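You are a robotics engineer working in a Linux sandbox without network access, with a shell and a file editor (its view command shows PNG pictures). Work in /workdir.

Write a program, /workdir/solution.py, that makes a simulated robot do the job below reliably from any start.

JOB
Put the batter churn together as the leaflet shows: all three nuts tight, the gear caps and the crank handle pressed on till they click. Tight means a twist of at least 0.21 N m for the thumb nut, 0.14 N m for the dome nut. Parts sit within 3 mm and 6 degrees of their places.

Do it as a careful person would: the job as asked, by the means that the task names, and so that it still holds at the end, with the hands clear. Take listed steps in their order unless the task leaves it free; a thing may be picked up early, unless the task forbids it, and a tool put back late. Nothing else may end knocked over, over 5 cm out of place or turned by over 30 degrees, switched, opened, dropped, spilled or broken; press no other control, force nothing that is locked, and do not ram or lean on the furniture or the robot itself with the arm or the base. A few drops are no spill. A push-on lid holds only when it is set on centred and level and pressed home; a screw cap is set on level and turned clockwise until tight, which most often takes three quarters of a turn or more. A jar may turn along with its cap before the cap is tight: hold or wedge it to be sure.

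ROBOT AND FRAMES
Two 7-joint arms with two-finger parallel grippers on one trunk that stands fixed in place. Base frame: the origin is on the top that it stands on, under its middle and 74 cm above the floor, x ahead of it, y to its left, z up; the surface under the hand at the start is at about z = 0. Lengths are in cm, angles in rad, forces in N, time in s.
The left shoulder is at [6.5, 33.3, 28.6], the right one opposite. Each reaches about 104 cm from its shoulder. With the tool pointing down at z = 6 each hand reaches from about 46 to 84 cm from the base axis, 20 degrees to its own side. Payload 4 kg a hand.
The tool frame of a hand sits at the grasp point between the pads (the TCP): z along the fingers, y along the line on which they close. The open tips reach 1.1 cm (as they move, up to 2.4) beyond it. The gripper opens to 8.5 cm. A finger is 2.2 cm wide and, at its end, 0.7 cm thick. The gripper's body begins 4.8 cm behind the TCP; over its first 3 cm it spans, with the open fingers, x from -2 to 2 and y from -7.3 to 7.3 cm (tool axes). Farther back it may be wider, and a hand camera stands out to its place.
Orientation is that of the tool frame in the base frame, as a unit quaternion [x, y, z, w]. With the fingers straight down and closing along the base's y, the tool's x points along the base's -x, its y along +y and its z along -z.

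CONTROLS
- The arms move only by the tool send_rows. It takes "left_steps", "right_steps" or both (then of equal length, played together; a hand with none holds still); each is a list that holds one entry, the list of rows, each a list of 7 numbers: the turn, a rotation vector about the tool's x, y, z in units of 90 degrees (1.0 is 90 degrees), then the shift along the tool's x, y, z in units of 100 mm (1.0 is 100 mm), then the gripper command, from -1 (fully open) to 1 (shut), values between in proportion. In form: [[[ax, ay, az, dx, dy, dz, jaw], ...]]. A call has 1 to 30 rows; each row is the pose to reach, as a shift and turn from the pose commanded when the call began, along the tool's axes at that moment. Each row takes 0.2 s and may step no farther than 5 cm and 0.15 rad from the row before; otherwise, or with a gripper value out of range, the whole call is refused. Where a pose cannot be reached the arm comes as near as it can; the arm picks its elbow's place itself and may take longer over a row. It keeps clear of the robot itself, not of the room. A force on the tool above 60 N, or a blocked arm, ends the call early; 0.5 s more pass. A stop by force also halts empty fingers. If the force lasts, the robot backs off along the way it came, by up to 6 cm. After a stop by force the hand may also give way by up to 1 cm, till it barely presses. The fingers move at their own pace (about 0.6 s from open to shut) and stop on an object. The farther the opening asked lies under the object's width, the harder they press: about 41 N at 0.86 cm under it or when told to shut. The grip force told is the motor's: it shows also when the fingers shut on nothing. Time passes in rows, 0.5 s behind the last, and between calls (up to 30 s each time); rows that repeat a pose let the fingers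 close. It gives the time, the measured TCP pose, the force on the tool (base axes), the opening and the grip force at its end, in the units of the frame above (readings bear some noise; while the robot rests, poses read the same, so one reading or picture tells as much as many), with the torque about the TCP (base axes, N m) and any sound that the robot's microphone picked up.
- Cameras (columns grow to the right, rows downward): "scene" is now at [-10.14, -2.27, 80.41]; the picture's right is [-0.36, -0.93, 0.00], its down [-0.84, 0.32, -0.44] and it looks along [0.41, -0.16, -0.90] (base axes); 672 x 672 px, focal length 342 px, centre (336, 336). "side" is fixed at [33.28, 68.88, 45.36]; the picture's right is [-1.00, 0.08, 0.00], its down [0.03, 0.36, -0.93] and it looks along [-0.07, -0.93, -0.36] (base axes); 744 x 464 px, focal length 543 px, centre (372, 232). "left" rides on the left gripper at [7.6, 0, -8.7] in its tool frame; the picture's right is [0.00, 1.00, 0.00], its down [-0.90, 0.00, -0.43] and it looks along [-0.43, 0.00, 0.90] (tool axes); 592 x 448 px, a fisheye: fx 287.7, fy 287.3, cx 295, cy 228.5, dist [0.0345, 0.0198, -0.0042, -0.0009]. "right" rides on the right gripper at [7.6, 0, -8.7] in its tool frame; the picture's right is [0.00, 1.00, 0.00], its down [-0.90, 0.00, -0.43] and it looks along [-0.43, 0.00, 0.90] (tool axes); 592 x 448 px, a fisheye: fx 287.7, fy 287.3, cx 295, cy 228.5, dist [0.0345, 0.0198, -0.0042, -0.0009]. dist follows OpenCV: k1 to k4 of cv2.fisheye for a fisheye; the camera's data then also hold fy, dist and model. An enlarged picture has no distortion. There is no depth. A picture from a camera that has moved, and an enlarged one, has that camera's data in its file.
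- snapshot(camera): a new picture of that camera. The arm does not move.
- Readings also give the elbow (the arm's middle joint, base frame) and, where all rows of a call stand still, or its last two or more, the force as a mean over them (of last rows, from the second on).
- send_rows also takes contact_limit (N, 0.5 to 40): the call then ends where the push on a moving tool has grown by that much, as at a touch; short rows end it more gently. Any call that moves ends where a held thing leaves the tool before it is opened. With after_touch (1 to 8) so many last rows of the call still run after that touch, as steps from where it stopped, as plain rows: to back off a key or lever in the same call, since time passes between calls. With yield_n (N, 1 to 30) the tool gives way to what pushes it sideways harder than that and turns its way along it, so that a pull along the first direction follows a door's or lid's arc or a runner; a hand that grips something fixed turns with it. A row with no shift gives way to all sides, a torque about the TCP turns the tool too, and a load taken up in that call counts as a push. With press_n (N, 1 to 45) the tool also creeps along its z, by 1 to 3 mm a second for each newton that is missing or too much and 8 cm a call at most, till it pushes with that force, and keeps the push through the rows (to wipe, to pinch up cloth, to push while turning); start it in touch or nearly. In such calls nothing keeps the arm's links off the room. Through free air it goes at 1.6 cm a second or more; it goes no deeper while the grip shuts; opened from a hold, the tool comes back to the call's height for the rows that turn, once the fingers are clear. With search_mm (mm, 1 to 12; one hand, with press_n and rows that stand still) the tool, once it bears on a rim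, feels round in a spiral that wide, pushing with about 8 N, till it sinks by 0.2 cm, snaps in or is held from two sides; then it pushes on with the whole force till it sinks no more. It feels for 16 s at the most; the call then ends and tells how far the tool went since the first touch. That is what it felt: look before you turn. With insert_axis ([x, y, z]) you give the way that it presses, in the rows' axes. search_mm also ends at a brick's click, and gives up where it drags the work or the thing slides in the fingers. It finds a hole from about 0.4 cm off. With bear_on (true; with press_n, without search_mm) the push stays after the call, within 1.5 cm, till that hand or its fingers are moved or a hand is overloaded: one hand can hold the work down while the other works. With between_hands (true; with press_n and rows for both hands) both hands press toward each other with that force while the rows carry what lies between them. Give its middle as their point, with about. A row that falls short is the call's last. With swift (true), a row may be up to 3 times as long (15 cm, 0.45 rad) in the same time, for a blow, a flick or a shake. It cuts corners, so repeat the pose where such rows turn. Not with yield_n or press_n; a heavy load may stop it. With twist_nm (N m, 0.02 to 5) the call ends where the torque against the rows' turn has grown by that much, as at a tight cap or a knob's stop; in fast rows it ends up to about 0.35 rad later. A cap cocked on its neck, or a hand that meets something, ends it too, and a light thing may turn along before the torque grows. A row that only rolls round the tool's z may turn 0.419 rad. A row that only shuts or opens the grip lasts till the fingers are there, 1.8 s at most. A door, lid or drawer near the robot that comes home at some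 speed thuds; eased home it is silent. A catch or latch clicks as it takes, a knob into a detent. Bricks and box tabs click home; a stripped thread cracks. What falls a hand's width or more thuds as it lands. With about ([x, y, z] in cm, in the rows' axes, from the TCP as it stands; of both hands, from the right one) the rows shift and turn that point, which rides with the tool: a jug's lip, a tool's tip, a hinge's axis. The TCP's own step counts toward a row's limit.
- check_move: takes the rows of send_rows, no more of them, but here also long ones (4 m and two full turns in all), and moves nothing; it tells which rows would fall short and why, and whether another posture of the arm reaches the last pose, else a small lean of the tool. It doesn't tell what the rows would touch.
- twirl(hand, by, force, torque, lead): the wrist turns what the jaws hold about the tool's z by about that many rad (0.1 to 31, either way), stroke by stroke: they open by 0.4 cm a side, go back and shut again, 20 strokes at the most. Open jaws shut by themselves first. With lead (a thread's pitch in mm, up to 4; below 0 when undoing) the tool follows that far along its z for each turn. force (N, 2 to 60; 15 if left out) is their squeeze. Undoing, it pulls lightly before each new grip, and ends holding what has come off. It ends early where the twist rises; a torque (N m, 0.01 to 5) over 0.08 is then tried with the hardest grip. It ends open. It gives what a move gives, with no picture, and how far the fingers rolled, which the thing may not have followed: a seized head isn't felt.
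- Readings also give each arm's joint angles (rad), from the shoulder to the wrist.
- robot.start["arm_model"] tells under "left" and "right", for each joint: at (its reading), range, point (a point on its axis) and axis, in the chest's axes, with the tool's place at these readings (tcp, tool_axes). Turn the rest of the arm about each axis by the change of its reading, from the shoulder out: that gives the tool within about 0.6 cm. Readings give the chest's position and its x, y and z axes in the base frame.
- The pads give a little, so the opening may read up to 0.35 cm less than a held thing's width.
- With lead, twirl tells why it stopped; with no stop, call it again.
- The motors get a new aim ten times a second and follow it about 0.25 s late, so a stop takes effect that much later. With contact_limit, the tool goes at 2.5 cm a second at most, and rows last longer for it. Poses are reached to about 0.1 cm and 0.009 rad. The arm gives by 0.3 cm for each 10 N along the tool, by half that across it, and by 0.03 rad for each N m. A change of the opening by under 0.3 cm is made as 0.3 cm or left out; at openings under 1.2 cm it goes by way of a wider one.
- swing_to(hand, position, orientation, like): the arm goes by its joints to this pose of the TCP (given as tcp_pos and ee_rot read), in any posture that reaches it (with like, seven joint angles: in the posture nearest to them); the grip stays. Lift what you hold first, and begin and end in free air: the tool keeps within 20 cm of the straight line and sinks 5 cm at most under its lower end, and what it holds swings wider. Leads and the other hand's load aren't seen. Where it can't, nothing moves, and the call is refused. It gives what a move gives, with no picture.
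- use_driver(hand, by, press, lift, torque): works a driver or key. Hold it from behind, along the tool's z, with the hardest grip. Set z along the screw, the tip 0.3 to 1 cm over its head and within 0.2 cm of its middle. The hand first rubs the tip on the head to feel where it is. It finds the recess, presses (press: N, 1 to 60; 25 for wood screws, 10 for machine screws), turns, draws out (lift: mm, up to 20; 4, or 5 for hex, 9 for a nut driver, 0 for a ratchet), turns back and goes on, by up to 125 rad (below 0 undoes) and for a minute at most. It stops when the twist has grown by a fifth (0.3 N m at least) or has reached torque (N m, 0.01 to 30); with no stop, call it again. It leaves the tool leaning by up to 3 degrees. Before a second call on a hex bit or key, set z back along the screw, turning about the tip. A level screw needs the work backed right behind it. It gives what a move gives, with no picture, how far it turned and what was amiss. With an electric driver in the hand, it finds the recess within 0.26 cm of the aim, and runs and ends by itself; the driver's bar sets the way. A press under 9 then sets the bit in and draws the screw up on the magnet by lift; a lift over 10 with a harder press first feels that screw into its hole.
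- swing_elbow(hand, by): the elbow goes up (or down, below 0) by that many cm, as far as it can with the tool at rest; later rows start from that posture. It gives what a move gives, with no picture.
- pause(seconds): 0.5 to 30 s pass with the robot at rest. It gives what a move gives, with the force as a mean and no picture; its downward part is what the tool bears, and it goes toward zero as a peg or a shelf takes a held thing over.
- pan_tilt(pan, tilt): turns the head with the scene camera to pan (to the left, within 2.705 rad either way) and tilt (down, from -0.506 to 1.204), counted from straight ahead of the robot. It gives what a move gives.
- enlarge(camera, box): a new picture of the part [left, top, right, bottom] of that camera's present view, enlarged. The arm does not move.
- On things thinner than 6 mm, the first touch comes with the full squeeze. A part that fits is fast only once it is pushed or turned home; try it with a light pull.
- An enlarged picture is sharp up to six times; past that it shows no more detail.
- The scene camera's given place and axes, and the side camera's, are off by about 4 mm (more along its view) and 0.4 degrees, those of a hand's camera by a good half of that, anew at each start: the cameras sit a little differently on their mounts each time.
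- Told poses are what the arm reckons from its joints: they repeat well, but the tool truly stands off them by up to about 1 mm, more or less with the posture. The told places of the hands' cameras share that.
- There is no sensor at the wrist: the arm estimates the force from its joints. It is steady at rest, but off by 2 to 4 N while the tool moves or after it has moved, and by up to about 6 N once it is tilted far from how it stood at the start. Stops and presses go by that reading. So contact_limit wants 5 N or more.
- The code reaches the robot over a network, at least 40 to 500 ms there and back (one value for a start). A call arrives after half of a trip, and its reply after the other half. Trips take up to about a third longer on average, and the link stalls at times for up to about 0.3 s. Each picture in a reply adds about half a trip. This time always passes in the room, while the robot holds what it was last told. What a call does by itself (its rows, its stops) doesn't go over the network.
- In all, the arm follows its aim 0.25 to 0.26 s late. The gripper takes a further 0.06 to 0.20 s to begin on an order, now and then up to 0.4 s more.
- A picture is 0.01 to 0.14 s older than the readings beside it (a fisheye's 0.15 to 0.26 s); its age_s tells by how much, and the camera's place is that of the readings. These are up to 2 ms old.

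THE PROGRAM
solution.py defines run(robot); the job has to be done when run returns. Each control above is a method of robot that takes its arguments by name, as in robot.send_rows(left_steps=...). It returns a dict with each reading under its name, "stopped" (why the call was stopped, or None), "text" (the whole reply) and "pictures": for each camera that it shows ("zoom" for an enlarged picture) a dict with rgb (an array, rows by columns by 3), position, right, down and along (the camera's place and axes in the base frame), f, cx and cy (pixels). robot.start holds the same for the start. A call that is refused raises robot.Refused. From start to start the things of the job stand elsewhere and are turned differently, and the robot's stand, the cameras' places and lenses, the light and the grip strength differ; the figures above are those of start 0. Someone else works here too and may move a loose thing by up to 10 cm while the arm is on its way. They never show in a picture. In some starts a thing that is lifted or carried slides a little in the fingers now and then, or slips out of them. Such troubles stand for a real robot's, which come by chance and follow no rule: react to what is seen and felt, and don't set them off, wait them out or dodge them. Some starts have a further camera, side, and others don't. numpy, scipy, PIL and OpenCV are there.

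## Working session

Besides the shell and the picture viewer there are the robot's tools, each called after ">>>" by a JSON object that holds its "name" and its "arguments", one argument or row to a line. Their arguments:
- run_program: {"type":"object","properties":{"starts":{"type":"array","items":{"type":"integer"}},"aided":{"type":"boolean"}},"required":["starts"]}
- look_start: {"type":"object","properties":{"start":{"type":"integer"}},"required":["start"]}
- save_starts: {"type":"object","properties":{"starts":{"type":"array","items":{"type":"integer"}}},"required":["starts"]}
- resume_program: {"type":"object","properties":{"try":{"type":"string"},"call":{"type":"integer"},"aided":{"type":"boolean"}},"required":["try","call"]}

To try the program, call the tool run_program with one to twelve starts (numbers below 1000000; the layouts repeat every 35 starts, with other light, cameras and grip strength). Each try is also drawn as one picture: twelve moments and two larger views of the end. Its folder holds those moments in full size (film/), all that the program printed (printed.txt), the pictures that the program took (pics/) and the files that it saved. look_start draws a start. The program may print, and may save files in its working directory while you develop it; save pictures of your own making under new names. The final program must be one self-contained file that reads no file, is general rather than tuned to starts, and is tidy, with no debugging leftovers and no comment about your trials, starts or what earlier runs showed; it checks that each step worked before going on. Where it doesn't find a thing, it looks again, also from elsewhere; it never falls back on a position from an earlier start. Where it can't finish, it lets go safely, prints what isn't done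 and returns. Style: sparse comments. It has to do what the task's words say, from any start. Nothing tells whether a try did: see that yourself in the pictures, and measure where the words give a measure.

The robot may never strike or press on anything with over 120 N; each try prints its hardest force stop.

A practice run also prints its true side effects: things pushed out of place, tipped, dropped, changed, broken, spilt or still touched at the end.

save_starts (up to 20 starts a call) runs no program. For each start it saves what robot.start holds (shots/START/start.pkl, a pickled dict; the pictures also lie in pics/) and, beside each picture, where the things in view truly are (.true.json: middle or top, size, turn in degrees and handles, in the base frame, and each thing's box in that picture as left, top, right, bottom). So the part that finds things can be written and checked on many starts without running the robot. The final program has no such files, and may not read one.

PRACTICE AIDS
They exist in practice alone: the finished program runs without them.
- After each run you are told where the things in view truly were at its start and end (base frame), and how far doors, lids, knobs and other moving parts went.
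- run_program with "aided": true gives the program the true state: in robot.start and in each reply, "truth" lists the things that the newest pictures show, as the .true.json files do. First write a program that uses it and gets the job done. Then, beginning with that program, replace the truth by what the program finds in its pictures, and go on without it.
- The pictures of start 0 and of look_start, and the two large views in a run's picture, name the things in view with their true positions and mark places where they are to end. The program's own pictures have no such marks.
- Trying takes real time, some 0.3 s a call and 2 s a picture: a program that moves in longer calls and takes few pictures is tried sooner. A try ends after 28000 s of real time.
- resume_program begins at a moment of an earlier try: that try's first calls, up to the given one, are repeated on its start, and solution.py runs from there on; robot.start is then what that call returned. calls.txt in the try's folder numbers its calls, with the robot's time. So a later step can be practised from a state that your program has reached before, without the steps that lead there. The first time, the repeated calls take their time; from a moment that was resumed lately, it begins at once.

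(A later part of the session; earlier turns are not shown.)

```bash
cd /workdir; cat src/e_world.py
```

```text
# ---------------------------------------------------------------- things

FLAT = (0.5, 0.5, 0.1, 0.004, 0.004, 0.2)
LOOSE = (0.5, 0.5, 0.5, 0.2, 0.2, 0.2)
UPRIGHT_LEANS = (0, 0.15, 0.3, 0.45, 0.6, -0.2, -0.4)
STEEP_LEANS = (0.75, 0.9, 1.1, 1.5, -0.6, -0.8, -1.1, -1.5)
LOW_LEANS = (0, 0.35, -0.35, 0.6, -0.6, 0.8, -0.8, 0.95)

Grasp = collections.namedtuple("Grasp", "pose width")


def pinch(width, lowest, lean=0.0):
    """The tool's pose on an upright part, closing along y, with the pads ending at a height."""
    side = 1 if lean >= 0 else -1
    corner = shift(-side * (1.1 - 1.15 * abs(lean)), 0, lowest) @ DOWN @ turn(Y, lean)
    return corner @ shift(side * 1.1, 0, -tip_reach(width))


def turns(count, period=2 * PI):
    return [turn(UP, k * period / count) for k in range(count)]


def rolls(axis, *angles):
    return [turn(axis, angle) for angle in angles]


class Kind:
    """What a thing looks like and how it is held.

    patch: its colour, the middle of that colour and the patch's half sizes. folds: its symmetry about z, 0 if round.
    spots: (x, y, z, radius) of what is worth a close look. hold: the width between the pads and their lowest z.
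    rests: how it is found. falls: how else it may lie, and drum how it looks then. lays: how it may be set down.
    waists: (x, z, width, closing axis) of where it can be gripped lying down.
    """

    def __init__(self, name, shape, patch, folds=0, count=1, spots=None, hold=None, leans=UPRIGHT_LEANS,
                 sides=(np.eye(4),), twins=(), rests=(np.eye(4),), outline=None, spread=FLAT, keyed=True,
                 falls=(), drum=None, lays=(np.eye(4),), waists=()):
        self.name, self.shape, self.folds, self.count, self.twins = name, shape, folds, count, twins
        self.colour, self.mark, self.size = patch[0], np.array(patch[1], float), patch[2:]
        self.rests, self.outline, self.spread, self.drum = rests, outline or shape, spread, drum
        self.falls, self.lays, self.waists = [self.grounded(fall) for fall in falls], lays, waists
        low, high = shape.cloud.min(0), shape.cloud.max(0)
        self.top, self.middle = high[2], (low + high) / 2
        self.radius = np.linalg.norm(shape.cloud - self.middle, axis=1).max()
        self.spots = np.array(spots or [(*self.middle, self.radius + 0.8)], float)
        self.hold, self.sides = hold, sides
        if hold:
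            self.usual, self.steep = self.grasps(leans), self.grasps(STEEP_LEANS)
        self.keys = folds if keyed else 0
        self.symmetries = turns(self.keys or 24)

    def grounded(self, pose):
        return shift(z=-apply(pose, self.shape.cloud)[:, 2].min()) @ pose

    def model(self, pose):
        return self.drum if self.drum and tilt_of(pose) > 0.8 else self.shape

    def levelled(self, pose):
        """The pose with a round part spun so that its y lies level."""
        return pose if self.keys or abs(pose[2, 2]) > 0.95 else along(pose[:3, 3], pose[:3, 2], UP)

    def grasps(self, leans):
        return [Grasp(side @ pinch(*self.hold, lean), self.hold[0]) for lean in leans for side in self.sides]

    def low_grasps(self, pose):
        """Grasps on the thing lying down, as deep as what it lies on allows."""
        pose, grasps = self.levelled(pose), []
        floor = apply(pose, self.shape.cloud)[:, 2].min()
        for x, z, width, axis in self.waists if tilt_of(pose) > 0.3 else ():
            point = apply(pose, (x, 0, z))
            across = np.cross(UP, pose[:3, 2]) + 0.05 * pose[:3, 1] if axis is None else pose[:3, :3] @ axis
            for way, lean in itertools.product(turns(2), LOW_LEANS if abs(across[2]) < 0.3 else ()):
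                tool = upright((*point[:2], 0), np.arctan2(-across[0], across[1])) @ way
                grasps.append(Grasp(inverse(pose) @ tool @ pinch(width, max(floor + 0.17, point[2] - 0.9), lean), width))
        return grasps


def tipped(tilt, height):
    return shift(z=height) @ turn(Y, tilt)


ANY_TILT = rolls(Y, 0.5, 1.05, PI / 2, 2.1, 2.6, PI)
FOOT = Kind("foot", foot_shape(), ("red", (0, 0, 1.2), 13, 7.5), 2, spots=[(x, 0, 11.3, 2.2) for x in (POST_X, -POST_X)])
TRAY = Kind("tray", tray_shape(), ("grey", (0, 0, 0.4), 14.5, 8.3), 2)
RACK = Kind("rack", rack_shape(), ("wood", (0, 0, 4), 12, 2.7), 1)
LEAFLET = Kind("leaflet", leaflet_shape(), ("grey", (0, 0, 0), 15, 21), 1, outline=leaflet_shape(with_front=False))
BOWL = Kind("bowl", bowl_shape(), ("grey", (0, 0, 5), 8, 7.9), hold=(0.3, 4.4), falls=rolls(Y, 0.15, 0.35),
            sides=[shift(0, 7.82, 6.3) @ turn(X, -0.12) @ shift(z=-6.3)])
BRIDGE = Kind("bridge", bridge_shape(), ("red", (0, 0, 0), 12.5, 2.7), 2, hold=(0.8, 1.1), sides=turns(12, PI),
              spots=[(9.2, 0, 0, 4.2), (-9.2, 0, 0, 4.2), (0, 0, 2.5, 5.5)], spread=LOOSE,
              rests=[shift(z=z) @ turn(X, roll) for z, roll in ((1.2, 0), (3, 0), (3, 0.3), (3, -0.3), (3, 0.55), (3, -0.55))],
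              falls=rolls(X, 1.5, -1.5, 2.04, -2.04) + rolls(Y, 0.25, -0.25, 2.68, -2.68),
              lays=rolls(X, 0, 0.5, 0.9) + rolls(Y, 0.6), waists=[(0, 3.3, 0.8, None), (0, -0.6, 5.4, Y)])
THUMB_NUT = Kind("thumb nut", thumb_nut_shape(), ("brass", (0, 0, 0.9), 1.3, 1.3), count=2, hold=(2.76, 0.2),
                 twins=turns(4, PI / 12), falls=ANY_TILT[:3], drum=drum_shape(1.36, 1.2, BRASS), lays=rolls(Y, 0, 0.4),
                 waists=[(0, 0.6, 2.76, None)])
WIPER = Kind("wiper", wiper_shape(), ("green", (0, 0, 1.2), 1.1, 1.1), 2, 2, hold=(1.6, 0.25), rests=[shift(z=8.0)],
             outline=wiper_shape().above(-3.6), drum=wiper_shape(), spread=(0.5, 0.5, 0.2, 0.03, 0.03, 0.2),
             falls=rolls(X, 1.2, 1.48, 1.8) + rolls(Y, 1.54),
             lays=[turn(X, 1.48) @ roll for roll in rolls(UP, 0, 0.6, -0.6)],
             waists=[(0, 1.65, 1.78, X), (0, 1.65, 1.6, Y), (0, -2.5, 1.4, X), (0, -2.5, 0.38, Y)])
BEATER = Kind("beater", beater_shape() + peg_shape() + cage_shape(), ("white", (0, 0, -0.1), 1.4, 1.4), 4, 2, hold=(0.7, 1.15),
              leans=(0, -0.25, 0.25, -0.5, -0.65, -0.8, -0.95), twins=turns(9, PI / 2), outline=beater_shape(),
              spread=LOOSE, keyed=False, rests=[tipped(1.52, 1.9), tipped(1.2, 4.4), tipped(0.89, 6.6), tipped(0.1, 9.4)],
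              falls=rolls(Y, 1.9), lays=rolls(Y, 1.52, 1.1), waists=[(0, 0.1, 3.8, None), (0, -6.2, 2.7, None)])
SMALL_GEAR = Kind("small gear", small_gear_shape(), ("white", (0, 0, 1.4), 1.2, 1.2), 4, 2, hold=(2.35, 0.3),
                  sides=turns(8, PI / 2), twins=turns(4, PI / 2), falls=ANY_TILT[:3], drum=drum_shape(1.25, 1.8),
                  lays=rolls(Y, 0, 0.35), waists=[(0, 1.0, 2.4, None)])
CAP = Kind("gear cap", cap_shape(), ("black", (0, 0, 0.7), 0.9, 0.9), count=2, hold=(1.6, 0.2), falls=ANY_TILT,
           lays=rolls(Y, 0, 0.35, PI / 2), waists=[(0, 0.55, 1.6, None)])
LARGE_GEAR = Kind("large gear", large_gear_shape(), ("white", (0, 0, 2), 2.1, 2.1), 4, hold=(1.48, 3.5),
                  twins=turns(LARGE_TEETH), falls=rolls(Y, 0.4, PI / 2, 2.0), lays=rolls(Y, 0, 0.5),
                  drum=drum_shape(2.23, 1.4).cone(1.4, 3.4, 1.25, top=ANY, base=False).slab(ring(0.9, 8), 3.4, 4.5),
                  waists=[(0, 2.6, 2.5, None)])
CRANK = Kind("crank arm", crank_shape(), ("red", (3, 0, 0.8), 3.8, 1.3), 1, hold=(3.0, 0.15), sides=turns(2),
             falls=[turn(Y, 0.11) @ fall for fall in rolls(X, PI / 2, -PI / 2)] + rolls(Y, 0.25, -0.25, 2.96),
             lays=rolls(X, 0, 0.8, -0.8) + rolls(Y, 0.8, -0.8, 1.1, -1.1),
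             waists=[(2.5, 0.55, 1.1, UP), (0, 0.55, 3.0, Y), (4, 0.55, 2.35, Y)])
DOME_NUT = Kind("dome nut", dome_nut_shape(), ("white", (0, 0, 1.2), 1.2, 1.2), hold=(2.5, 0.2), falls=ANY_TILT,
                lays=rolls(Y, 0, 0.35, PI / 2), waists=[(0, 0.65, 2.5, None)])
HANDLE = Kind("crank handle", handle_shape(), ("black", (0, 0, 2), 1.3, 1.3), hold=(2.45, 1.2), falls=rolls(Y, 1.0, 1.45, 2.0, PI),
              lays=rolls(Y, 0, 1.45), waists=[(0, 2.5, 2.45, None)])
LARGE = (FOOT, TRAY, BRIDGE, BOWL)
SMALL = (WIPER, CRANK, THUMB_NUT, LARGE_GEAR, SMALL_GEAR, HANDLE, CAP, DOME_NUT, BEATER)
DECKS = {TRAY: TRAY_TOP, FOOT: FOOT_TOP, RACK: 4.0, BRIDGE: 0.0, BOWL: 0.1}


class Thing:
    def __init__(self, kind, pose, score=1.0):
        self.kind, self.pose, self.score, self.fitted = kind, pose, score, False

    @property
    def body(self):
        return self.kind.shape.moved(self.pose)

    @property
    def middle(self):
        return apply(self.pose, self.kind.middle)


class Seat:
    """A part's place on another thing, or on the table.

    entry: how far above that place the part first meets it. spots: where to look, from that place.
    ways: the turns in which it may go there. play: how far above that place it may seem to be and yet be let go.
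    sag: how it settles once it is let go.
    """

    def __init__(self, host, offset, entry=0.0, spots=(), marks=None, ways=(np.eye(4),), play=None, clicks=False,
                 sag=np.eye(4)):
        self.host, self.offset, self.entry, self.ways, self.clicks = host, offset, entry, ways, clicks
        self.spots, self.sag, self.part = np.array(spots, float), sag, None
        self.play = play or np.clip(entry / 4, 0.3, 0.7)
        self.marks = marks or host and host.kind.shape.moved(inverse(offset))

    @property
    def pose(self):
        return self.host.pose @ self.offset if self.host else self.offset

    @property
    def axis(self):
        return self.pose[:3, 2] if self.host else UP


def recognise(kind, views, poses, reach, step, cover, spread=None):
    """The best fit of a kind of thing near any of the poses."""
    spread = spread or kind.spread
    if kind.model(poses[0]) is kind.drum:
        return locate(kind.drum, views, poses, lattice(reach, step), step, spread, cover, 4)
    fit = locate(kind.outline, views, poses, lattice(reach, step), step, spread, cover)
    if kind.twins and fit.score > 0.15:
        twins = scan(kind.shape, views, [fit.pose @ twin for twin in kind.twins], np.zeros((1, 3)), 0.05, cover)
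        fit = max((Fit(kind.shape, views, pose, spread, 0.2, cover) for pose in twins), key=lambda fit: fit.score)
    return fit


def headings(kind, pose):
    """The turns about the vertical in which a thing that lies like this looks different."""
    if tilt_of(pose) > 0.05 and pose[2, 2] > -0.999:
        reach = np.linalg.norm(apply(pose, kind.outline.cloud - kind.mark)[:, :2] - pose[:2, 3], axis=1).max()
        return np.linspace(0, 2 * PI, int(np.clip(8 * reach, 24, 60)), endpoint=False)
    return np.arange(0, 2 * PI / kind.folds, 0.2) if kind.folds else [0.0]


def spun(kind, views, pose, spread, cover):
    """The best fit of a thing that is about in place but may have turned."""
    fit = Fit(kind.shape, views, pose, spread, 0.3, cover)
    if kind.folds and kind in SMALL:
        poses = [fit.pose @ turn(UP, yaw) for yaw in np.arange(-PI / kind.folds, PI / kind.folds, 0.065)]
        fit = max(fit, locate(kind.shape, views, poses, lattice(0.08, 0.04), 0.04, spread, cover, 5), key=lambda fit: fit.score)
    return fit


class Scene:
    """Where the things and the walls are. A thing with no score is only thought to be where it last was."""
    SURE, LIKELY = 0.55, 0.4

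    def __init__(self):
        self.things, self.letdowns, self.upset = [], [], set()
        self.clutter, self.snags = MAST.cloud[:1], collections.deque(maxlen=4)
        self.right_wall = None

    def all(self, kind):
        return [thing for thing in self.things if thing.kind is kind]

    def one(self, kind):
        return next(iter(self.all(kind)), None)

    def loose(self, kind):
        return [thing for thing in self.all(kind) if thing.score and not thing.fitted]

    def lacks(self, kind, score=0.0):
        return sum(thing.score > score for thing in self.all(kind)) < kind.count

    @property
    def walls(self):
        """The x of the far wall, against which the leaflet stands, and the y of the right one."""
        leaflet = self.one(LEAFLET)
        return (leaflet.pose[0, 3] + LEAFLET_DEPTH if leaflet else 63.0), self.right_wall or -42.0

    def on_table(self, points):
        far, right = self.walls
        x, y = points[..., 0], points[..., 1]
        return (x < far + 3) & (y > (self.right_wall or -88) + 0.5) & (y < (right + 119 if self.right_wall else 88))

    def floor(self, point):
        """The height of what lies under a point."""
        heights = [0.0]
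        for thing in self.things:
            if thing.kind in DECKS and tilt_of(thing.pose) < 0.1:
                deck = DECKS[thing.kind] + thing.pose[2, 3] * (thing.fitted or thing.kind is BRIDGE)
                if (abs(apply(inverse(thing.pose), point)[:2]) < thing.kind.size).all() and point[2] > deck - 0.6:
                    heights.append(deck)
        return max(heights)

    def points(self, without):
        clouds = [apply(thing.pose, thing.kind.shape.cloud) for thing in self.things if thing not in without]
        return np.concatenate([MAST.cloud[:1], *self.snags, *clouds])

    def cover(self, without=(), near=None):
        things = [thing for thing in self.things if thing.score and thing not in without]
        if near is not None:
            things = [thing for thing in things if apart(thing.middle, near) < thing.kind.radius + 14]
        cover = Shape()
        cover.solids = [planes for thing in things for planes in thing.body.solids]
        return cover

    def note(self, kind, fit):
        """Takes in a find, unless better ones already account for its place or its kind."""
        score = fit.merit if kind in SMALL + LARGE else fit.score
        found = Thing(kind, fit.pose, score)
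        found.score *= 0.8 ** sum(thing.kind is kind and apart(thing.middle, found.middle) < 1 for thing in self.letdowns)
        near = 2.0 if kind not in (CAP, HANDLE) else 1.4
        rivals = [thing for thing in self.things if not thing.fitted and (thing.kind in SMALL) == (kind in SMALL)
                  and np.linalg.norm(thing.middle - found.middle) < near]
        if len([thing for thing in self.all(kind) if thing not in rivals]) >= kind.count:
            rivals.append(min(self.all(kind), key=lambda thing: (thing.score + thing.fitted, apart(thing.middle, found.middle))))
        if score > self.LIKELY and all(thing.score < found.score and not thing.fitted for thing in rivals):
            self.things = [thing for thing in self.things if thing not in rivals] + [found]

    def unexplained(self, chart, bare=(RACK,)):
        """The cells of a map that lie on the table and show no thing known for sure, but for some kinds."""
        points = chart.POINTS[::2, ::2]
        known = self.cover([thing for thing in self.things if thing.score < self.SURE and thing.kind in SMALL or thing.kind in bare])
        free = ~known.hides(points.reshape(-1, 3) * (1, 1, 0.6), chart.view.eye, -0.3).reshape(points.shape[:2])
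        free &= self.on_table(points)
        return cv2.resize(free.astype(np.uint8), chart.valid.shape[::-1], interpolation=cv2.INTER_NEAREST) > 0

    def guesses(self, kind, patch, eye, rests):
        """Poses in which a kind of thing would show as this patch."""
        def sighted(z):
            return eye + (patch[:3, 3] - eye) * (z - eye[2]) / (patch[2, 3] - eye[2])

        floors = {self.floor(sighted(z + 0.5)) for z in ((0, 1.2, 4, BRIDGE_TOP) if kind in self.upset else (0,))}
        poses = []
        for rest, floor in itertools.product(rests, floors if kind in SMALL and rests is not WIPER.rests else [0.0]):
            yaws = headings(kind, rest)
            if kind.size[0] > 1.5 * kind.size[1]:
                yaws = [yaw_of(patch) + k * PI + swing for k in range(2 // kind.folds) for swing in (-0.06, 0, 0.06)]
            for yaw in yaws:
                pose = upright((0, 0, floor), yaw) @ rest
                mark = apply(pose, kind.mark)
                poses.append(frame(sighted(mark[2]) - mark) @ pose)
        return poses

    def doubt(self, kind, pose):
        """How much it tells against a pose that a fallen thing would reach into what it lies on."""
        points = apply(pose, kind.shape.cloud)
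        lowest = points[points[:, 2].argmin()]
        return 0.4 * max(0, self.floor(lowest + UP) - lowest[2] - 0.2) * (tilt_of(pose) > 0.8)

    def any_way(self, kind, views, guesses, reach, step, cover):
        """The best fit of a thing as it rests or, if such things have fallen, in whatever way it lies clearly better."""
        fit = recognise(kind, views, guesses(kind.rests), reach, step, cover)
        others = [recognise(kind, views, guesses([fall]), reach, step, cover, LOOSE) for fall in kind.falls if kind in self.upset]
        return max([fit] + others, key=lambda other: other.merit + (0.06 if other is fit else -self.doubt(kind, other.pose)))

    def identify(self, kind, patch, eye, views, cover):
        reach, step = (1.0, 0.25) if kind in SMALL else (2.5, 0.5)
        return self.any_way(kind, views, lambda rests: self.guesses(kind, patch, eye, rests), reach, step, cover)

    def refine(self, thing, views, pose, cover):
        """A thing's pose in views from two sides: flat on what it stands on, unless it clearly lies otherwise."""
        kind, middle = thing.kind, apply(pose, thing.kind.middle)
        fits = [(0.0, Fit(kind.model(pose), views, pose, LOOSE, 0.3, cover))]
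        if kind.spread is FLAT and tilt_of(pose) < 0.3:
            prior = upright((*pose[:2, 3], thing.pose[2, 3] if thing.fitted else self.floor(middle)), yaw_of(pose))
            fits.append((0.08, Fit(kind.shape, views, pose, FLAT, 0.3, cover, prior)))
        if kind in self.upset and kind in SMALL and not thing.fitted:
            def guesses(rests):
                ways = [turn(UP, yaw) @ rest for rest in rests for yaw in headings(kind, rest)]
                return [frame(middle - apply(way, kind.middle)) @ way for way in ways]

            fits.append((-0.05, self.any_way(kind, views, guesses, 0.4, 0.2, cover)))
        if max(fit.score for _, fit in fits) < self.SURE:
            leans = [pose @ turn(heading(k * PI / 3), 0.15) for k in range(6)]
            fits.append((-0.05, recognise(kind, views, [pose] + leans, 0.6, 0.2, cover, LOOSE)))
        return max(fits, key=lambda fit: fit[0] + fit[1].score - self.doubt(kind, fit[1].pose))[1]

    def find_large(self, chart, views):
        self.right_wall = self.right_wall or chart.right_edge()
        if self.lacks(LEAFLET, self.SURE):
            poses = [upright((x, y, 0), yaw) for x in (42, 55) for y in range(-40, 41, 10) for yaw in (-0.08, -0.04, 0, 0.04, 0.08)]
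            fit = locate(LEAFLET.shape, views, poses, lattice(7, 0.7), 0.7, FLAT, keep=5)
            fit.score = min(fit.score, Fit(LEAFLET.outline, views, fit.pose, (0.1, 0.3, 0.05, 0.002, 0.002, 0.005), 0.5).score)
            dbg('  leaflet', fit.pose[:2, 3], round(fit.score, 2), fit.count)
            if fit.count > 55:
                self.note(LEAFLET, fit)
        for kind in LARGE:
            for thing in self.loose(kind) if len(views) > 1 else ():
                fit = recognise(kind, views, [thing.pose], 0.8, 0.4, self.cover([thing]), LOOSE if kind in self.upset else None)
                thing.pose, thing.score = fit.pose if fit.score > self.LIKELY else thing.pose, fit.merit
            if self.lacks(kind, self.SURE):
                cover, bare = self.cover(self.all(kind)), (RACK, kind)
                for patch in chart.patches(kind.colour, *kind.size, self.unexplained(chart, bare))[:3]:
                    fit = self.identify(kind, patch, chart.view.eye, views, cover)
                    dbg('  large', kind.name, patch[:2, 3], round(fit.score, 2), fit.count)
                    if fit.count > 45:
                        self.note(kind, fit)
        if self.loose(BRIDGE) and len(self.clutter) == 1:
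            around = lattice(16, 2)
            self.clutter = around[np.linalg.norm(around, axis=1) < 16.5] + self.one(BRIDGE).middle * (1, 1, 0)

    def find_rack(self, view):
        """Finds the rack from a wiper that stands in it, and with it the other wiper."""
        poses = [upright(wiper.pose[:3, 3] * (1, 1, 0), yaw_of(wiper.pose) + flip + swing) @ shift(-slot)
                 for wiper in self.loose(WIPER) for flip in (0, PI) for swing in (-0.1, 0, 0.1) for slot in (4.85, 10.35)]
        poses += [rack.pose for rack in self.all(RACK)]
        if poses:
            self.note(RACK, recognise(RACK, [view], poses, 1.0, 0.5, self.cover(self.all(RACK))))

    def find_small(self, chart, hand):
        view, close_ups = chart.view, []
        chart.tray = (abs(apply(inverse(self.one(TRAY).pose), chart.POINTS)[..., :2]) < np.add(TRAY.size, 0.2)).all(-1)
        for kind in SMALL:
            patches = []
            for bare in ((RACK,), (RACK, FOOT, BRIDGE))[:self.lacks(kind, self.SURE) * (1 + (kind in self.upset))]:
                found = chart.patches(kind.colour, *kind.size, self.unexplained(chart, bare))
                patches += [patch for patch in found if np.linalg.norm(patch[:3, 3] - view.eye) < 68
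                            and all(apart(patch[:3, 3], other[:3, 3]) > 0.5 for other in patches)][:kind.count + 7]
            for patch in patches:
                ball = patch[:3, 3] + kind.radius * np.r_[np.eye(3), -np.eye(3)] * (1, 1, 0)
                close_up = next((other for other in close_ups if other.shows(ball).all()), None)
                if close_up is None:
                    close_up = hand.look(patch[:3, 3], kind.radius * (1.5 if kind is WIPER in self.upset else 1) + 3)
                    close_ups.append(close_up)
                cover = self.cover([thing for thing in self.things if thing.kind in SMALL], patch[:3, 3])
                fit = self.identify(kind, patch, view.eye, [close_up], cover)
                dbg('  small', kind.name, patch[:2, 3], round(fit.score, 2), fit.count, round(tilt_of(fit.pose), 2), round(fit.weakest, 2))
                self.note(kind, fit)
                if not self.lacks(kind, self.SURE):
                    break
            if kind is WIPER and self.lacks(RACK):
                self.find_rack(view)
```

```bash
cd /workdir; cat src/f_plan.py src/g_robot.py
```

```text
# ---------------------------------------------------------------- planning

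SHELF_DEPTH, SHELF_LOW, SHELF_HIGH = 25.0, 68.5, 105.0
CORNERS = np.array(list(itertools.product((0, 1), repeat=3)))


def thinned(points, cell):
    return points[np.unique(np.round(points / cell), axis=0, return_index=True)[1]]


class Space:
    """What one arm has to keep clear of."""

    def __init__(self, scene, hand, without=(), other_joints=None):
        self.hand, self.linkage = hand, hand.linkage
        other = hand.other.linkage.shape(hand.other.joints if other_joints is None else other_joints)
        self.things = scene.points([*without, hand.load])
        self.bulk = np.concatenate([other.cloud, MAST.cloud])
        self.coarse = np.concatenate([thinned(self.things, 2.0), self.bulk])
        self.tree = cKDTree(np.concatenate([self.things, self.bulk]))
        self.tray = scene.one(TRAY)
        self.far, self.right = scene.walls

    def to_room(self, points):
        shelf = box_distance(points, np.array([self.far - SHELF_DEPTH, -200, SHELF_LOW]), np.array([200, 200, SHELF_HIGH]))
        return np.min([shelf, self.far - points[:, 0], points[:, 1] - self.right], 0)

    def to_table(self, points):
        heights = points[:, 2]
        if self.tray:
            half = np.array([*TRAY.size, TRAY_TOP])
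            heights = np.minimum(heights, box_distance(apply(inverse(self.tray.pose), points), -half, half))
        return heights.min()

    def room(self, points):
        return min(self.tree.query(points)[0].min(), self.to_room(points).min())

    def way_out(self, points, least=4.5):
        """How far these points have to rise to be clear of what is round them."""
        around = cKDTree(points[:, :2]).query(self.things[:, :2], distance_upper_bound=1.5)[0] < 1.5
        return max(least, self.things[around, 2].max(initial=1) + 1.5 - points[:, 2].min())

    def gap(self, joints, opening, tool=None, load=None):
        """The least room round the hand, the arm and the points of a load; bulky things are given more."""
        links = self.linkage.links(joints)
        tool = self.linkage.forward(joints)[0] if tool is None else tool
        boxes, local = hand_boxes(opening), inverse(tool)
        corners = np.where(CORNERS[:, None], boxes[:, 1], boxes[:, 0]).reshape(-1, 3)
        corners = apply(tool, np.r_[corners, corners * (1, -1, 1)])
        gaps = [self.to_room(corners).min() - 0.7, self.to_table(corners) + 0.3]
        centre = apply(tool, (1, 0, -7))
        for points, extra in ((self.things, 0), (self.bulk, 1.5)):
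            near = apply(local, points[((points - centre) ** 2).sum(1) < 15.5 ** 2])
            if len(near):
                near[:, 1] = abs(near[:, 1])
                gaps.append(box_distance(near[:, None], boxes[:, 0], boxes[:, 1]).min() - extra)
        for a, b, radius in links[1:]:
            line = a + np.linspace(0.15, 1, 8)[:, None] * (b - a)
            gaps += [link_distance(self.coarse, a, b).min() - radius - 1.2, self.to_room(line).min() - radius - 0.8]
        front = np.r_[corners, [links[3][0], links[3][1]]]
        body = np.r_[np.zeros(len(corners)), links[3][2], links[3][2]]
        if load is not None:
            load = apply(tool, load)
            gaps += [self.tree.query(load)[0].min(), self.to_table(load) + 0.3, self.to_room(load).min() - 0.7]
            front, body = np.r_[front, load], np.r_[body, np.zeros(len(load))]
        gaps += [(link_distance(front, a, b) - body).min() - radius - 1.5 for a, b, radius in links[:2]]
        return min(gaps)

    def reach(self, tool, opening, load=None):
        """The joint angles for a tool pose and the room there; no room if it is out of reach."""
        joints = self.linkage.solve(tool)
        return (None, -9.0) if joints is None else (joints, self.gap(joints, opening, tool, load))

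    def straight(self, a, b, opening, load=None):
        way = six_of(inverse(a) @ b)
        count = int(np.linalg.norm(way[:3]) / 1.5) + 2
        return min(self.reach(a @ twist(way * share), opening, load)[1] for share in np.linspace(0, 1, count))

    def passable(self, a, b, opening, load, margin):
        count = int(abs((b - a) * (1.5, 1.5, 1.5, 1.5, 1, 1, 0.4)).max() / 0.06) + 3
        ends = [self.gap(joints, opening, load=load) for joints in (a, b)]
        for k in sorted(range(1, count), key=lambda k: k % 4):
            wanted = min(margin, ends[0] - 0.15 + 0.25 * (k - 1), ends[1] - 0.15 + 0.25 * (count - 1 - k))
            if self.gap(a + (b - a) * k / count, opening, load=load) < wanted:
                return False
        return True

    def waypoints(self, start, goal):
        """Poses over both ends of a way and high over the table."""
        base = self.linkage.shoulder * (1, 1, 0)
        for joints in (start, goal):
            tool = self.linkage.forward(joints)[0]
            inward = unit((0.8 * base + 28 * X - tool[:3, 3]) * (1, 1, 0))
            for rise, draw in ((6, 0), (12, 0), (20, 0), (8, 10), (16, 12), (26, 8), (0, 14)):
                yield frame(min(rise, max(0, 36 - tool[2, 3])) * UP + draw * inward) @ tool
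        for angle, radius, z in itertools.product((-0.9, -0.45, 0, 0.45, 0.9), (26, 36), (30, 38)):
            yaw = angle - (start[6] + goal[6]) / 2 * self.linkage.signs[6]
            yield upright(base + radius * heading(angle) + z * UP, yaw) @ DOWN

    def ways_out(self, end, opening, load, margin, dice):
        """Postures that can be reached from one in a narrow spot, found by random steps."""
        stops = [end]
        for _ in range(300):
            last = stops[dice.integers(len(stops))]
            stop = last + dice.normal(0, (0.15, 0.12, 0.08, 0.15, 0.08, 0.12, 0.2)) * dice.uniform(0.2, 1.2)
            if (stop > self.linkage.low + 0.1).all() and (stop < self.linkage.high - 0.1).all():
                if self.gap(stop, opening, load=load) > margin and self.passable(last, stop, opening, load, margin):
                    stops.append(stop)
            if len(stops) > 18:
                break
        return stops[1:]

    def route(self, start, goal, opening, load, dice):
        """Postures that lead from one to another in free air."""
        stops = [self.reach(pose, opening, load) for pose in self.waypoints(start, goal)]
        for margin, ends in ((1.8, ()), (1.8, (start, goal)), (0.6, (start, goal))):
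            nodes = [start, goal] + [joints for joints, gap in stops if gap > margin]
            nodes += [stop for end in ends for stop in self.ways_out(end, opening, load, margin, dice)]
            cost = np.array([[np.linalg.norm(a - b) + 0.3 for b in nodes] for a in nodes])
            checked = set()
            for _ in range(600):
                before = dijkstra(cost, indices=1, return_predecessors=True)[1]
                if before[0] < 0:
                    break
                path = [0]
                while path[-1] != 1:
                    path.append(before[path[-1]])
                for i, j in zip(path, path[1:]):
                    if (i, j) not in checked and not self.passable(nodes[i], nodes[j], opening, load, margin):
                        cost[i, j] = cost[j, i] = np.inf
                        break
                    checked.add((i, j))
                else:
                    return [nodes[k] for k in path[1:]]
        raise Trouble("there is no free way for the arm")


# ---------------------------------------------------------------- getting about and looking round

TABLE = np.array(list(itertools.product(np.arange(6.0, 72, 4), np.arange(-86, 88, 4), [0])))


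class Worker:
    def __init__(self, robot):
        self.robot, readings = robot, dict(robot.start)
        self.left, self.right = self.hands = [Hand(robot, side, readings) for side in ("left", "right")]
        self.left.other, self.right.other = self.right, self.left
        self.scene = Scene()
        self.failures, self.knocks, self.dice = 0, 0, np.random.default_rng(0)

    def chance(self):
        """A random cost, so that a step that has failed is next tried in another way."""
        return 0.4 * min(self.failures, 3) * self.dice.random()

    def travel(self, hand, target):
        goal = hand.linkage.solve(target)
        if goal is None:
            raise Trouble("a pose is out of reach")
        for stop in Space(self.scene, hand).route(hand.joints, goal, hand.opening, hand.load_points, self.dice):
            start, done = hand.joints, 0.0
            stride = 1 / (int(abs(stop - start)[:6].max() / 1.1) + 1)
            while done < 0.999:
                joints = start + (stop - start) * (done + stride)
                if hand.swing(target if stop is goal and done + stride > 0.999 else hand.linkage.forward(joints)[0], joints):
                    done += stride
                elif stride < 0.05:
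                    raise Trouble("the arm finds no way")
                else:
                    stride /= 2

    def parking(self, hand):
        """The pose, as far out as the wall lets it, in which an arm waits."""
        outward = 1 if hand is self.left else -1
        space = Space(self.scene, hand)
        for angle in np.arange(1.2, -0.4, -0.15) * outward:
            pose = upright(hand.linkage.shoulder * (1, 1, 0) + 25 * heading(angle) + 35 * UP, angle) @ DOWN
            corners = apply(pose, [(x, y, -8) for x in (-6, 10) for y in (-7.3, 7.3)])
            if space.to_room(corners).min() > 3:
                break
        return pose

    def space_alone(self, hand, without=()):
        """What an arm has to keep clear of once the other is parked."""
        return Space(self.scene, hand, without, hand.other.linkage.solve(self.parking(hand.other)))

    def park(self, hand):
        pose = self.parking(hand)
        if np.linalg.norm(hand.pose[:3, 3] - pose[:3, 3]) > 2:
            self.travel(hand, pose)

    def draw_back(self):
        """Brings the right elbow away from the wall and both hands out from under the shelf, without rising."""
        if self.right.read("elbow")[1] < self.right.linkage.shoulder[1] - 2:
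            self.right.call("swing_elbow", hand="right", by=15)
        for hand in self.hands:
            if hand.pose[0, 3] > 33:
                hand.move(shift(32 - hand.pose[0, 3]) @ hand.pose)

    def vantages(self):
        """Poses over the table, and how clearly each of its spots shows from there."""
        fingers, eye = finger_shape(8.5), MOUNT[:3, 3]
        for hand, radius, angle, roll, z in itertools.product(self.hands, (28, 35, 43), np.arange(-1.8, 1.9, 0.3),
                                                              (0, 1.2, -1.2, 2.3, -2.3), (34, 28)):
            base = hand.linkage.shoulder * (1, 1, 0)
            pose = upright(base + radius * heading(angle) + z * UP, angle + roll) @ DOWN @ turn(Y, 0.2)
            if hand.linkage.solve(pose) is not None:
                local = apply(inverse(pose), TABLE)
                seen = hand.lens.shows(local, 25) & ~fingers.hides(local, eye, -0.3)
                yield hand, pose, seen * ramp(np.linalg.norm(local - eye, axis=1), 80, 38)

    def lookouts(self, place=None):
        """Poses that each show the most of what has been seen least, above all round a place or else the tray."""
        options, seen = list(self.vantages()), np.zeros(len(TABLE))
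        for _ in range(9):
            tray, worth = self.scene.one(TRAY), self.scene.on_table(TABLE) * 0.3 ** seen
            if place is not None or tray:
                distance = np.linalg.norm((TABLE - (tray.middle if place is None else place))[:, :2], axis=1)
                worth *= 1 + (8 if place is None else 40) * np.exp(-0.5 * (distance / 11) ** 2)
            options.sort(key=lambda option: -worth @ option[2] / (150 + apart(option[0].pose[:3, 3], option[1][:3, 3])))
            spaces = {hand: self.space_alone(hand) for hand in self.hands}
            hand, pose, clarity = next((option for option in options if spaces[option[0]].reach(option[1], 8.5)[1] > 1.5), [None] * 3)
            if not hand:
                return
            self.park(hand.other)
            self.travel(hand, pose)
            if hand.opening < 8 and not hand.load:
                hand.open(8.5)
            yield hand
            seen += clarity
            options = [option for option in options if apart(apply(option[1], MOUNT[:3, 3]), apply(pose, MOUNT[:3, 3])) > 8]

    def explore(self, kind, place=None):
        """Looks over the table from one place after another till all things are known, or at least one of this kind."""
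        views, scene = [], self.scene
        if kind.falls:
            scene.upset.add(kind)
        for hand in self.lookouts(place):
            views.append(hand.glance())
            chart = Map(views[-1])
            scene.find_large(chart, views)
            if scene.one(TRAY):
                scene.find_small(chart, hand)
            lacking = [other for other in (*LARGE, *SMALL, LEAFLET) if scene.lacks(other, Scene.SURE if len(views) < 4 else 0.3)]
            dbg('vantage', len(views), hand.side, hand.pose[:3, 3], 'lacking', [k.name for k in lacking])
            if scene.right_wall and not lacking and len(views) > (kind in LARGE):
                break
        if _seen: report(scene, [u for v in _seen.values() for u in v], kind)
        if not scene.loose(kind):
            raise Trouble(f"no {kind.name} is to be seen")

    def search(self, lost, around=14):
        """Finds a lost thing anew, and the loose things round it."""
        self.scene.things = [thing for thing in self.scene.things if thing is not lost]
        for thing in self.scene.things:
            if not thing.fitted and thing.kind is not LEAFLET and apart(thing.middle, lost.middle) < around + thing.kind.radius:
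                thing.score = 0.0
        self.explore(lost.kind, lost.middle)

    def calibrate(self, hand):
        """Finds how the camera sits on the hand, by turning the hand over the foot."""
        self.park(hand.other)
        foot, base = self.scene.one(FOOT), hand.linkage.shoulder * (1, 1, 0)
        out = foot.pose[:3, 3] - base
        place = base + unit(out) * np.clip(np.linalg.norm(out), 26, 58) + 25 * UP
        bearing, aside = np.arctan2(out[1], out[0]), np.cross(UP, unit(out))
        stations = []
        for roll, step in ((-2.2, 0), (-0.75, 0), (0.75, 0), (2.2, 0), (1.6, 7)):
            poses = [upright(place + side * step * aside, bearing + roll) @ DOWN for side in (1, -1)]
            self.travel(hand, max(poses, key=lambda pose: Space(self.scene, hand).reach(pose, hand.opening)[1]))
            views = [hand.glance()]
            coarse = recognise(FOOT, views, [foot.pose], 1.2, 0.3, self.scene.cover([foot]))
            if coarse.score < 0.3:
                raise Lost(foot, "is not where it was")
            views += hand.inspect(coarse.pose, FOOT.spots)
            fit = locate(FOOT.shape, views, [coarse.pose], lattice(0.4, 0.1, np.eye(3)), 0.1, (0.5, 0.5, 0.5, 0.01, 0.01, 0.02))
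            stations += [(view, fit.pose) for view in views]
        values, start = np.zeros(12), upright(foot.pose[:3, 3] * (1, 1, 0), yaw_of(foot.pose))
        spread = np.array([0.3] * 3 + [0.006] * 3 + [1, 1, 0.005, 0.002, 0.002, 0.05])
        for softness in (3, 1.5, 1):
            found = [matches(FOOT.shape, view, pose, 3 + softness) for view, pose in stations]

            def misses(values):
                camera, placed = MOUNT @ twist(values[:6]), start @ twist(values[6:])
                return np.concatenate([((view.pixels(apply(inverse(view.tool @ camera) @ placed, points)) - uv) * normal).sum(1)
                                       for (view, _), (points, uv, normal, _) in zip(stations, found)])

            weight = np.concatenate([match[3] for match in found])
            values = solve(misses, values, spread, weight, softness, 6)
            for view, _ in stations:
                view.pose = view.tool @ MOUNT @ twist(values[:6])
            stations = [(view, start @ twist(values[6:])) for view, _ in stations]
        quality = Fit(FOOT.shape, [view for view, _ in stations], stations[0][1], FLAT, 0.1).score
        dbg('calib', hand.side, values[:3], values[3:6] * 1000, 'foot', stations[0][1][:3, 3], 'med', np.median(abs(misses(values))).round(2), 'q', round(quality, 2))
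        if quality < 0.5:
            raise Trouble("the views of the foot do not agree")
        hand.mount = MOUNT @ twist(values[:6])
        foot.pose = upright(stations[0][1][:3, 3], yaw_of(stations[0][1]))
```

```bash
cd /workdir; sed -n 1,260p src/h_job.py
```

```text
# ---------------------------------------------------------------- picking and placing

APPROACH_SLACK, HOME, ASTRAY = 1.7, 0.28, 0.6
OFFSETS = np.array([(x, y, z) for x, y, _ in lattice(7, 3.5) if np.hypot(x, y) < 8 for z in (0, 1.5, 3, 5.5, 8.5, 12)])
STILL = np.zeros((8, 6))

Plan = collections.namedtuple("Plan", "cost hand thing grasp width")


def raised(pose, height, axis=UP):
    return frame(height * axis) @ pose


def released(width):
    return max(width + 0.65, 1.25)


def backed(kind, pose, tool):
    """The tool drawn back till its fingers are off a part."""
    points = apply(inverse(tool) @ pose, kind.shape.cloud)
    return tool @ shift(z=points[(abs(points[:, :2]) < (1.3, 3)).all(1), 2].min(initial=1.5) - 3.0)


def pad_end(grasp, width):
    """How low on a part the pads reach."""
    return apply(grasp, [(x, 0, tip_reach(width)) for x in (-1.1, 1.1)])[:, 2].min()


def matched(pose, like, keys):
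    """The pose turned about its z, as far as the part's symmetry allows, to lie nearest to another."""
    angle = yaw_of(inverse(pose) @ like)
    return pose @ turn(UP, angle - wrap(angle, 2 * PI / keys) if keys else angle)


def differs(a, b, distance, angle):
    change = six_of(inverse(a) @ b)
    return np.linalg.norm(change[:3]) > distance or np.linalg.norm(change[3:]) > angle


class Planner:
    """Finds out how a thing can be taken and left, with the other arm parked."""

    def __init__(self, worker, thing):
        self.thing, self.kind, self.known, self.chance = thing, thing.kind, {}, worker.chance
        self.spaces = {hand: worker.space_alone(hand, [thing]) for hand in worker.hands}

    def easiest(self, hand, poses, grasp, opening, rise):
        """The cost of the best tool pose for a grasp on the thing in one of some poses, and that tool pose."""
        key = hand.side, poses[0].tobytes(), grasp.tobytes(), opening
        if key in self.known:
        space, options, best = self.spaces[hand], [], (np.inf, None)
        for pose, twin in itertools.product(poses, self.kind.symmetries):
            tool = pose @ twin @ grasp
            joints = hand.linkage.solve(tool, 0.35) if tool[2, 2] < -0.25 else None
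            if joints is not None:
                lean = PI - tilt_of(tool)
                cost = 1.2 * lean + 0.6 * lean ** 2 + 3 * tool[2, 1] ** 2 + 0.12 * joints[6] ** 2 + 0.1 * joints[4] ** 2
                options.append((cost + self.chance(), tool, joints, pose))
        for cost, tool, joints, pose in sorted(options, key=lambda option: option[0]):
            if cost >= best[0]:
                break
            gap = space.gap(joints, opening, tool)
            if gap > 0.1:
                gap = min(gap, space.reach(backed(self.kind, pose, tool), opening)[1], space.reach(raised(tool, rise), opening)[1])
            cost += 3 * max(0, 1.0 - gap) ** 2 + 12 * max(0, 0.4 - gap)
            if gap > 0.1 and cost < best[0]:
                best = cost, tool
        self.known[key] = best
        return best

    def leaving(self, hand, seat, grasp, width):
        hides_seat = grasp[2, 0] > (0.6 if seat.entry > 3 else 0.9)
        if seat.host and (hides_seat or pad_end(grasp, width) < 0):
            return np.inf, None
        return self.easiest(hand, [seat.pose @ way for way in seat.ways], grasp, released(width), seat.entry + 3)

    def plan(self, pose, seat, grasps):
        """The best way to take the thing from a pose to a seat (or just to grip it), if there is one."""
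        kind, best = self.kind, None
        rise = next(iter(self.spaces.values())).way_out(apply(pose, kind.shape.cloud))
        for grasp, hand in itertools.product(grasps, self.spaces):
            if best and seat and seat.host and best.cost < 1.2 * (PI - tilt_of(grasp.pose)) * (1 + pose[2, 2]):
                continue
            cost, tool = self.easiest(hand, [kind.levelled(pose)], grasp.pose, grasp.width + APPROACH_SLACK, rise)
            if tool is not None:
                cost += 0.5 * (grasp.pose[2, 0] < -0.01) + (self.leaving(hand, seat, grasp.pose, grasp.width)[0] if seat else 0)
                if cost < (best.cost if best else np.inf):
                    best = Plan(cost, hand, self.thing, inverse(pose) @ tool, grasp.width)
        return best

    def direct(self, pose, seat):
        """A plan that brings the thing to its seat in one go."""
        kind = self.kind
        for grasps in (kind.usual, kind.steep + ([] if kind.twins else kind.low_grasps(pose))):
            plan = self.plan(pose, seat, grasps)
            if plan and plan.cost < 9:
                return plan
        return None


class Handler(Worker):
    def stations(self, hand, hover, points, opening, without, height):
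        """A far tool pose, about that much over the hover, and a near one, from which the points show in two directions."""
        space, cover, middle = Space(self.scene, hand), self.scene.cover(without, points.mean(0)), points.mean(0)
        screen = finger_shape(opening) + (hand.load.kind.shape.moved(hand.grip) if hand.load else Shape())
        eye, options = hand.mount[:3, 3], []
        for offset in OFFSETS:
            pose = frame(offset) @ hover
            local = apply(inverse(pose), points)
            seen = hand.lens.shows(local, 25) & ~screen.hides(local, eye, -0.1) & ~cover.hides(points, apply(pose, eye))
            options.append((seen.mean() + 0.3 * self.chance(), offset, unit(apply(pose, eye) - middle), pose))

        def best(merit, toward):
            for option in sorted(options, key=lambda option: merit(*option[:3]), reverse=True):
                if space.reach(option[3], opening, hand.load_points)[1] > 0.5 or not option[1].any():
                    if space.straight(option[3], toward, opening, hand.load_points) > least:
                        return option
            raise Trouble("there is no room to look")

        least = min(0.3, space.reach(hover, opening, hand.load_points)[1] - 0.1)
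        near = best(lambda seen, offset, sight: seen - 0.035 * np.linalg.norm(offset), hover)
        far = best(lambda seen, offset, sight: seen + min(np.arccos(min(1, sight @ near[2])), 0.6) + 0.3 * sight[2]
                   + 0.12 * min(offset[2], height) - 0.015 * np.linalg.norm(offset), near[3])
        return far[3], near[3]

    def sight(self, plan):
        """Looks at a thing from two places on the way to it, and notes its pose."""
        hand, thing, kind = plan.hand, plan.thing, plan.thing.kind
        expected, opening, model = thing.pose, plan.width + APPROACH_SLACK, kind.model(thing.pose)
        self.park(hand.other)
        marks = apply(expected, (kind.outline if model is kind.shape else model).edges[::4, 0])
        far, near = self.stations(hand, backed(kind, expected, expected @ plan.grasp), marks, opening, [thing], 5.5)
        hand.open(opening)
        self.travel(hand, far)
        if thing.fitted and self.track(hand):
            raise Trouble("the churn has moved")
        cover, views = self.scene.cover([thing], thing.middle), hand.inspect(expected, kind.spots + (0, 0, 0, 0.8))
        fit = recognise(kind, views, [expected], 1.2, 0.2, cover, LOOSE if tilt_of(expected) > 0.05 else None)
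        dbg('far', kind.name, views and views[0].n, round(fit.score, 2), fit.count, six_of(inverse(expected) @ fit.pose))
        if fit.score > 0.3:
            if differs(expected, matched(fit.pose, expected, kind.keys), 1.2, 0.3):
                thing.pose = fit.pose
                raise Trouble(f"the {kind.name} has moved")
            hand.move(frame(fit.pose[:3, 3] - expected[:3, 3]) @ near)
            last = hand.inspect(fit.pose, kind.spots)
            fit = self.scene.refine(thing, views + last, fit.pose, cover)
            check = Fit(model, last, fit.pose, 0.1 * np.array(LOOSE), 0.1, cover) if last else fit
            dbg('near', last and last[-1].n, round(fit.score, 2), fit.count, round(check.score, 2), fit.pose[:3, 3], 'tilt', round(tilt_of(fit.pose), 3))
            if fit.score > Scene.LIKELY and check.score > 0.65 * fit.score:
                thing.pose = fit.pose
                if fit.pose[:3, 2] @ expected[:3, 2] < 0.92:
                    raise Trouble(f"the {kind.name} lies otherwise")
                return matched(fit.pose, expected, kind.keys) @ plan.grasp
        self.scene.letdowns.append(thing)
        raise Lost(thing, "is not where it was")

    @staticmethod
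    def enclose(plan, tool):
        """Brings the open fingers round a thing."""
        hand, thing = plan.hand, plan.thing
        hand.move(backed(thing.kind, thing.pose, tool))
        hand.way_back = hand.aim, plan.width + APPROACH_SLACK
        if hand.move(tool, 0.4, touch=9):
            raise Lost(thing, "has something in the way of the fingers")

    @staticmethod
    def back_off(hand):
        (pose, opening), hand.way_back = hand.way_back, None
        if hand.opening < opening - 0.3:
            hand.open(opening)
        hand.move(pose @ shift(z=-1), 0.8)

    def take(self, plan):
        hand, thing, tool = plan.hand, plan.thing, self.sight(plan)
        self.enclose(plan, tool)
        hand.open(0)
        dbg('grip', hand.opening)
        if not max(0.5 * plan.width, plan.width - 0.45) < hand.opening < plan.width + 0.45:
            raise Lost(thing, "is not rightly in the fingers")
        hand.load, hand.span, hand.way_back = thing, plan.width, None
        hand.grip = shift(y=-(inverse(hand.pose) @ tool)[1, 3]) @ inverse(hand.pose) @ thing.pose
        self.lift(hand)

    def lift(self, hand, least=4.5):
        rise = Space(self.scene, hand).way_out(apply(hand.pose, hand.load_points), least)
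        if rise and hand.move(raised(hand.aim, rise), 0.5, touch=20):
            raise Trouble(f"the {hand.load.kind.name} is caught")

    @staticmethod
    def gauge(hand):
        """Measures how the load sits in the fingers; returns whether it has shifted."""
        kind, pads = hand.load.kind, hand.pose @ shift(z=1.5)
        if kind is BEATER:
            on_corners = hand.opening > 0.85
            hand.grip = hand.grip @ turn(UP, np.arctan2(hand.grip[1, 1], hand.grip[1, 0]) + on_corners * PI / 4)
        views, held = hand.inspect(hand.pose @ hand.grip, kind.spots + (0, 0, 0, 0.4)), shift(z=-1.5) @ hand.grip
        shape, level = kind.shape.moved(held), unit(np.cross(pads[:3, 1], UP))
        slides = np.array([aside * level - drop * UP for aside in (-0.1, 0, 0.1)
                           for drop in np.arange(-0.5, kind.top - kind.hold[1], 0.1)])
        ways = rolls(Y, *np.linspace(-0.4, 0.4, 21))
        cants = [cant @ way for cant in rolls(X, -0.16, -0.08, 0.08, 0.16) for way in ways[8:13:2]]
        if kind in (BRIDGE, SMALL_GEAR):
            ways += [held @ spin @ inverse(held) for spin in rolls(UP, *np.linspace(-0.6, 0.6, 40))]
        fits = [Fit(shape, views, pads, (0.01, 0.03, 0.005, 0.003, 0.002, 0.01), 0.1),
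                Fit(shape, views, pads, (0.1, 0.06, 0.02, 0.02, 0.03, 0.04), 0.25),
                locate(shape, views, [pads @ way for way in ways], slides, 0.1, (0.1, 0.06, 0.1, 0.02, 0.05, 0.04), keep=6),
                locate(shape, views, [pads @ cant for cant in cants], slides, 0.1, (0.1, 0.1, 0.1, 0.05, 0.05, 0.04), keep=4)]
        fit = fits[np.argmax([fit.score + fit.weakest - doubt for fit, doubt in zip(fits, (0, 0.08, 0.24, 0.3))])]
        dbg('held', views[0].n, ' '.join(f'{f.score * 100:.0f}/{f.weakest * 100:.0f}' for f in fits), fits.index(fit), six_of(inverse(pads) @ fit.pose) * 10, 'grip', six_of(hand.grip).round(3).tolist())
        if fit.score < 0.3:
            raise Trouble(f"the {kind.name} has shifted in the fingers")
        before, hand.grip = hand.grip, inverse(hand.pose) @ fit.pose @ held
        return differs(inverse(before), inverse(hand.grip), 0.3, 0.06)

    def track(self, hand):
        """Checks where the churn stands now; returns whether it has moved."""
        foot, view = self.scene.one(FOOT), hand.glance()
        parts = [thing for thing in self.scene.things if thing.fitted]
        large = [thing for thing in parts if thing.kind in LARGE]
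        shape = sum((thing.body for thing in parts if thing in large or thing.kind is THUMB_NUT), Shape()).moved(inverse(foot.pose))
        for thing in parts:
            shape.solids += [] if thing in large else thing.body.moved(inverse(foot.pose)).solids
        if hand.load:
            view.screen = view.screen + hand.load.kind.shape.moved(hand.pose @ hand.grip)
        spread = (0.5, 0.5, 0.05, 0.002, 0.002, 0.05)
        fit = Fit(shape, [view], foot.pose, spread, 0.5)
        dbg('track', view.n, round(fit.score, 2), fit.count, six_of(inverse(foot.pose) @ fit.pose) * 10)
        if fit.count < 30:
            return False
        if fit.score < 0.45:
            poses = [frame(spot) @ foot.pose @ turn(UP, yaw) for spot in lattice(8, 8) for yaw in np.arange(-PI / 2, PI / 2, 0.08)]
            other = locate(shape, [view], poses, lattice(4, 0.5), 0.5, spread, keep=8)
            dbg('retrack', round(other.score, 2), other.count, six_of(inverse(foot.pose) @ other.pose) * 10)
            if other.score > fit.score + 0.15 and other.count > 110:
                fit = other
        if fit.score < 0.35:
            raise Lost(foot, "does not show where it was")
        before = foot.pose
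        motion = upright((*fit.pose[:2, 3], before[2, 3]), yaw_of(fit.pose)) @ inverse(before)
        for thing in parts:
            thing.pose = motion @ thing.pose
        return differs(before, foot.pose, 0.5, 0.04)

    def find_churn(self):
        for hand in self.lookouts(self.scene.one(FOOT).middle):
            with contextlib.suppress(Lost):
                return self.track(hand)
        raise Trouble("the churn is not to be seen")

    def respin(self, hand, thing):
        """Measures how a fitted part that spins freely stands now; returns whether it has turned."""
        kind, before = thing.kind, thing.pose
        views = hand.inspect(before, kind.spots)
        cover = self.scene.cover([thing, hand.load]) + hand.load.kind.shape.moved(hand.pose @ hand.grip)
        fit = spun(kind, views, before, (0.1, 0.1, 0.03, 0.02, 0.05, 0.05), cover)
        dbg('respin', views and views[0].n, round(fit.score, 2), fit.count, six_of(inverse(before) @ fit.pose) * 10)
        if fit.score > 0.3 and fit.count > 35:
```

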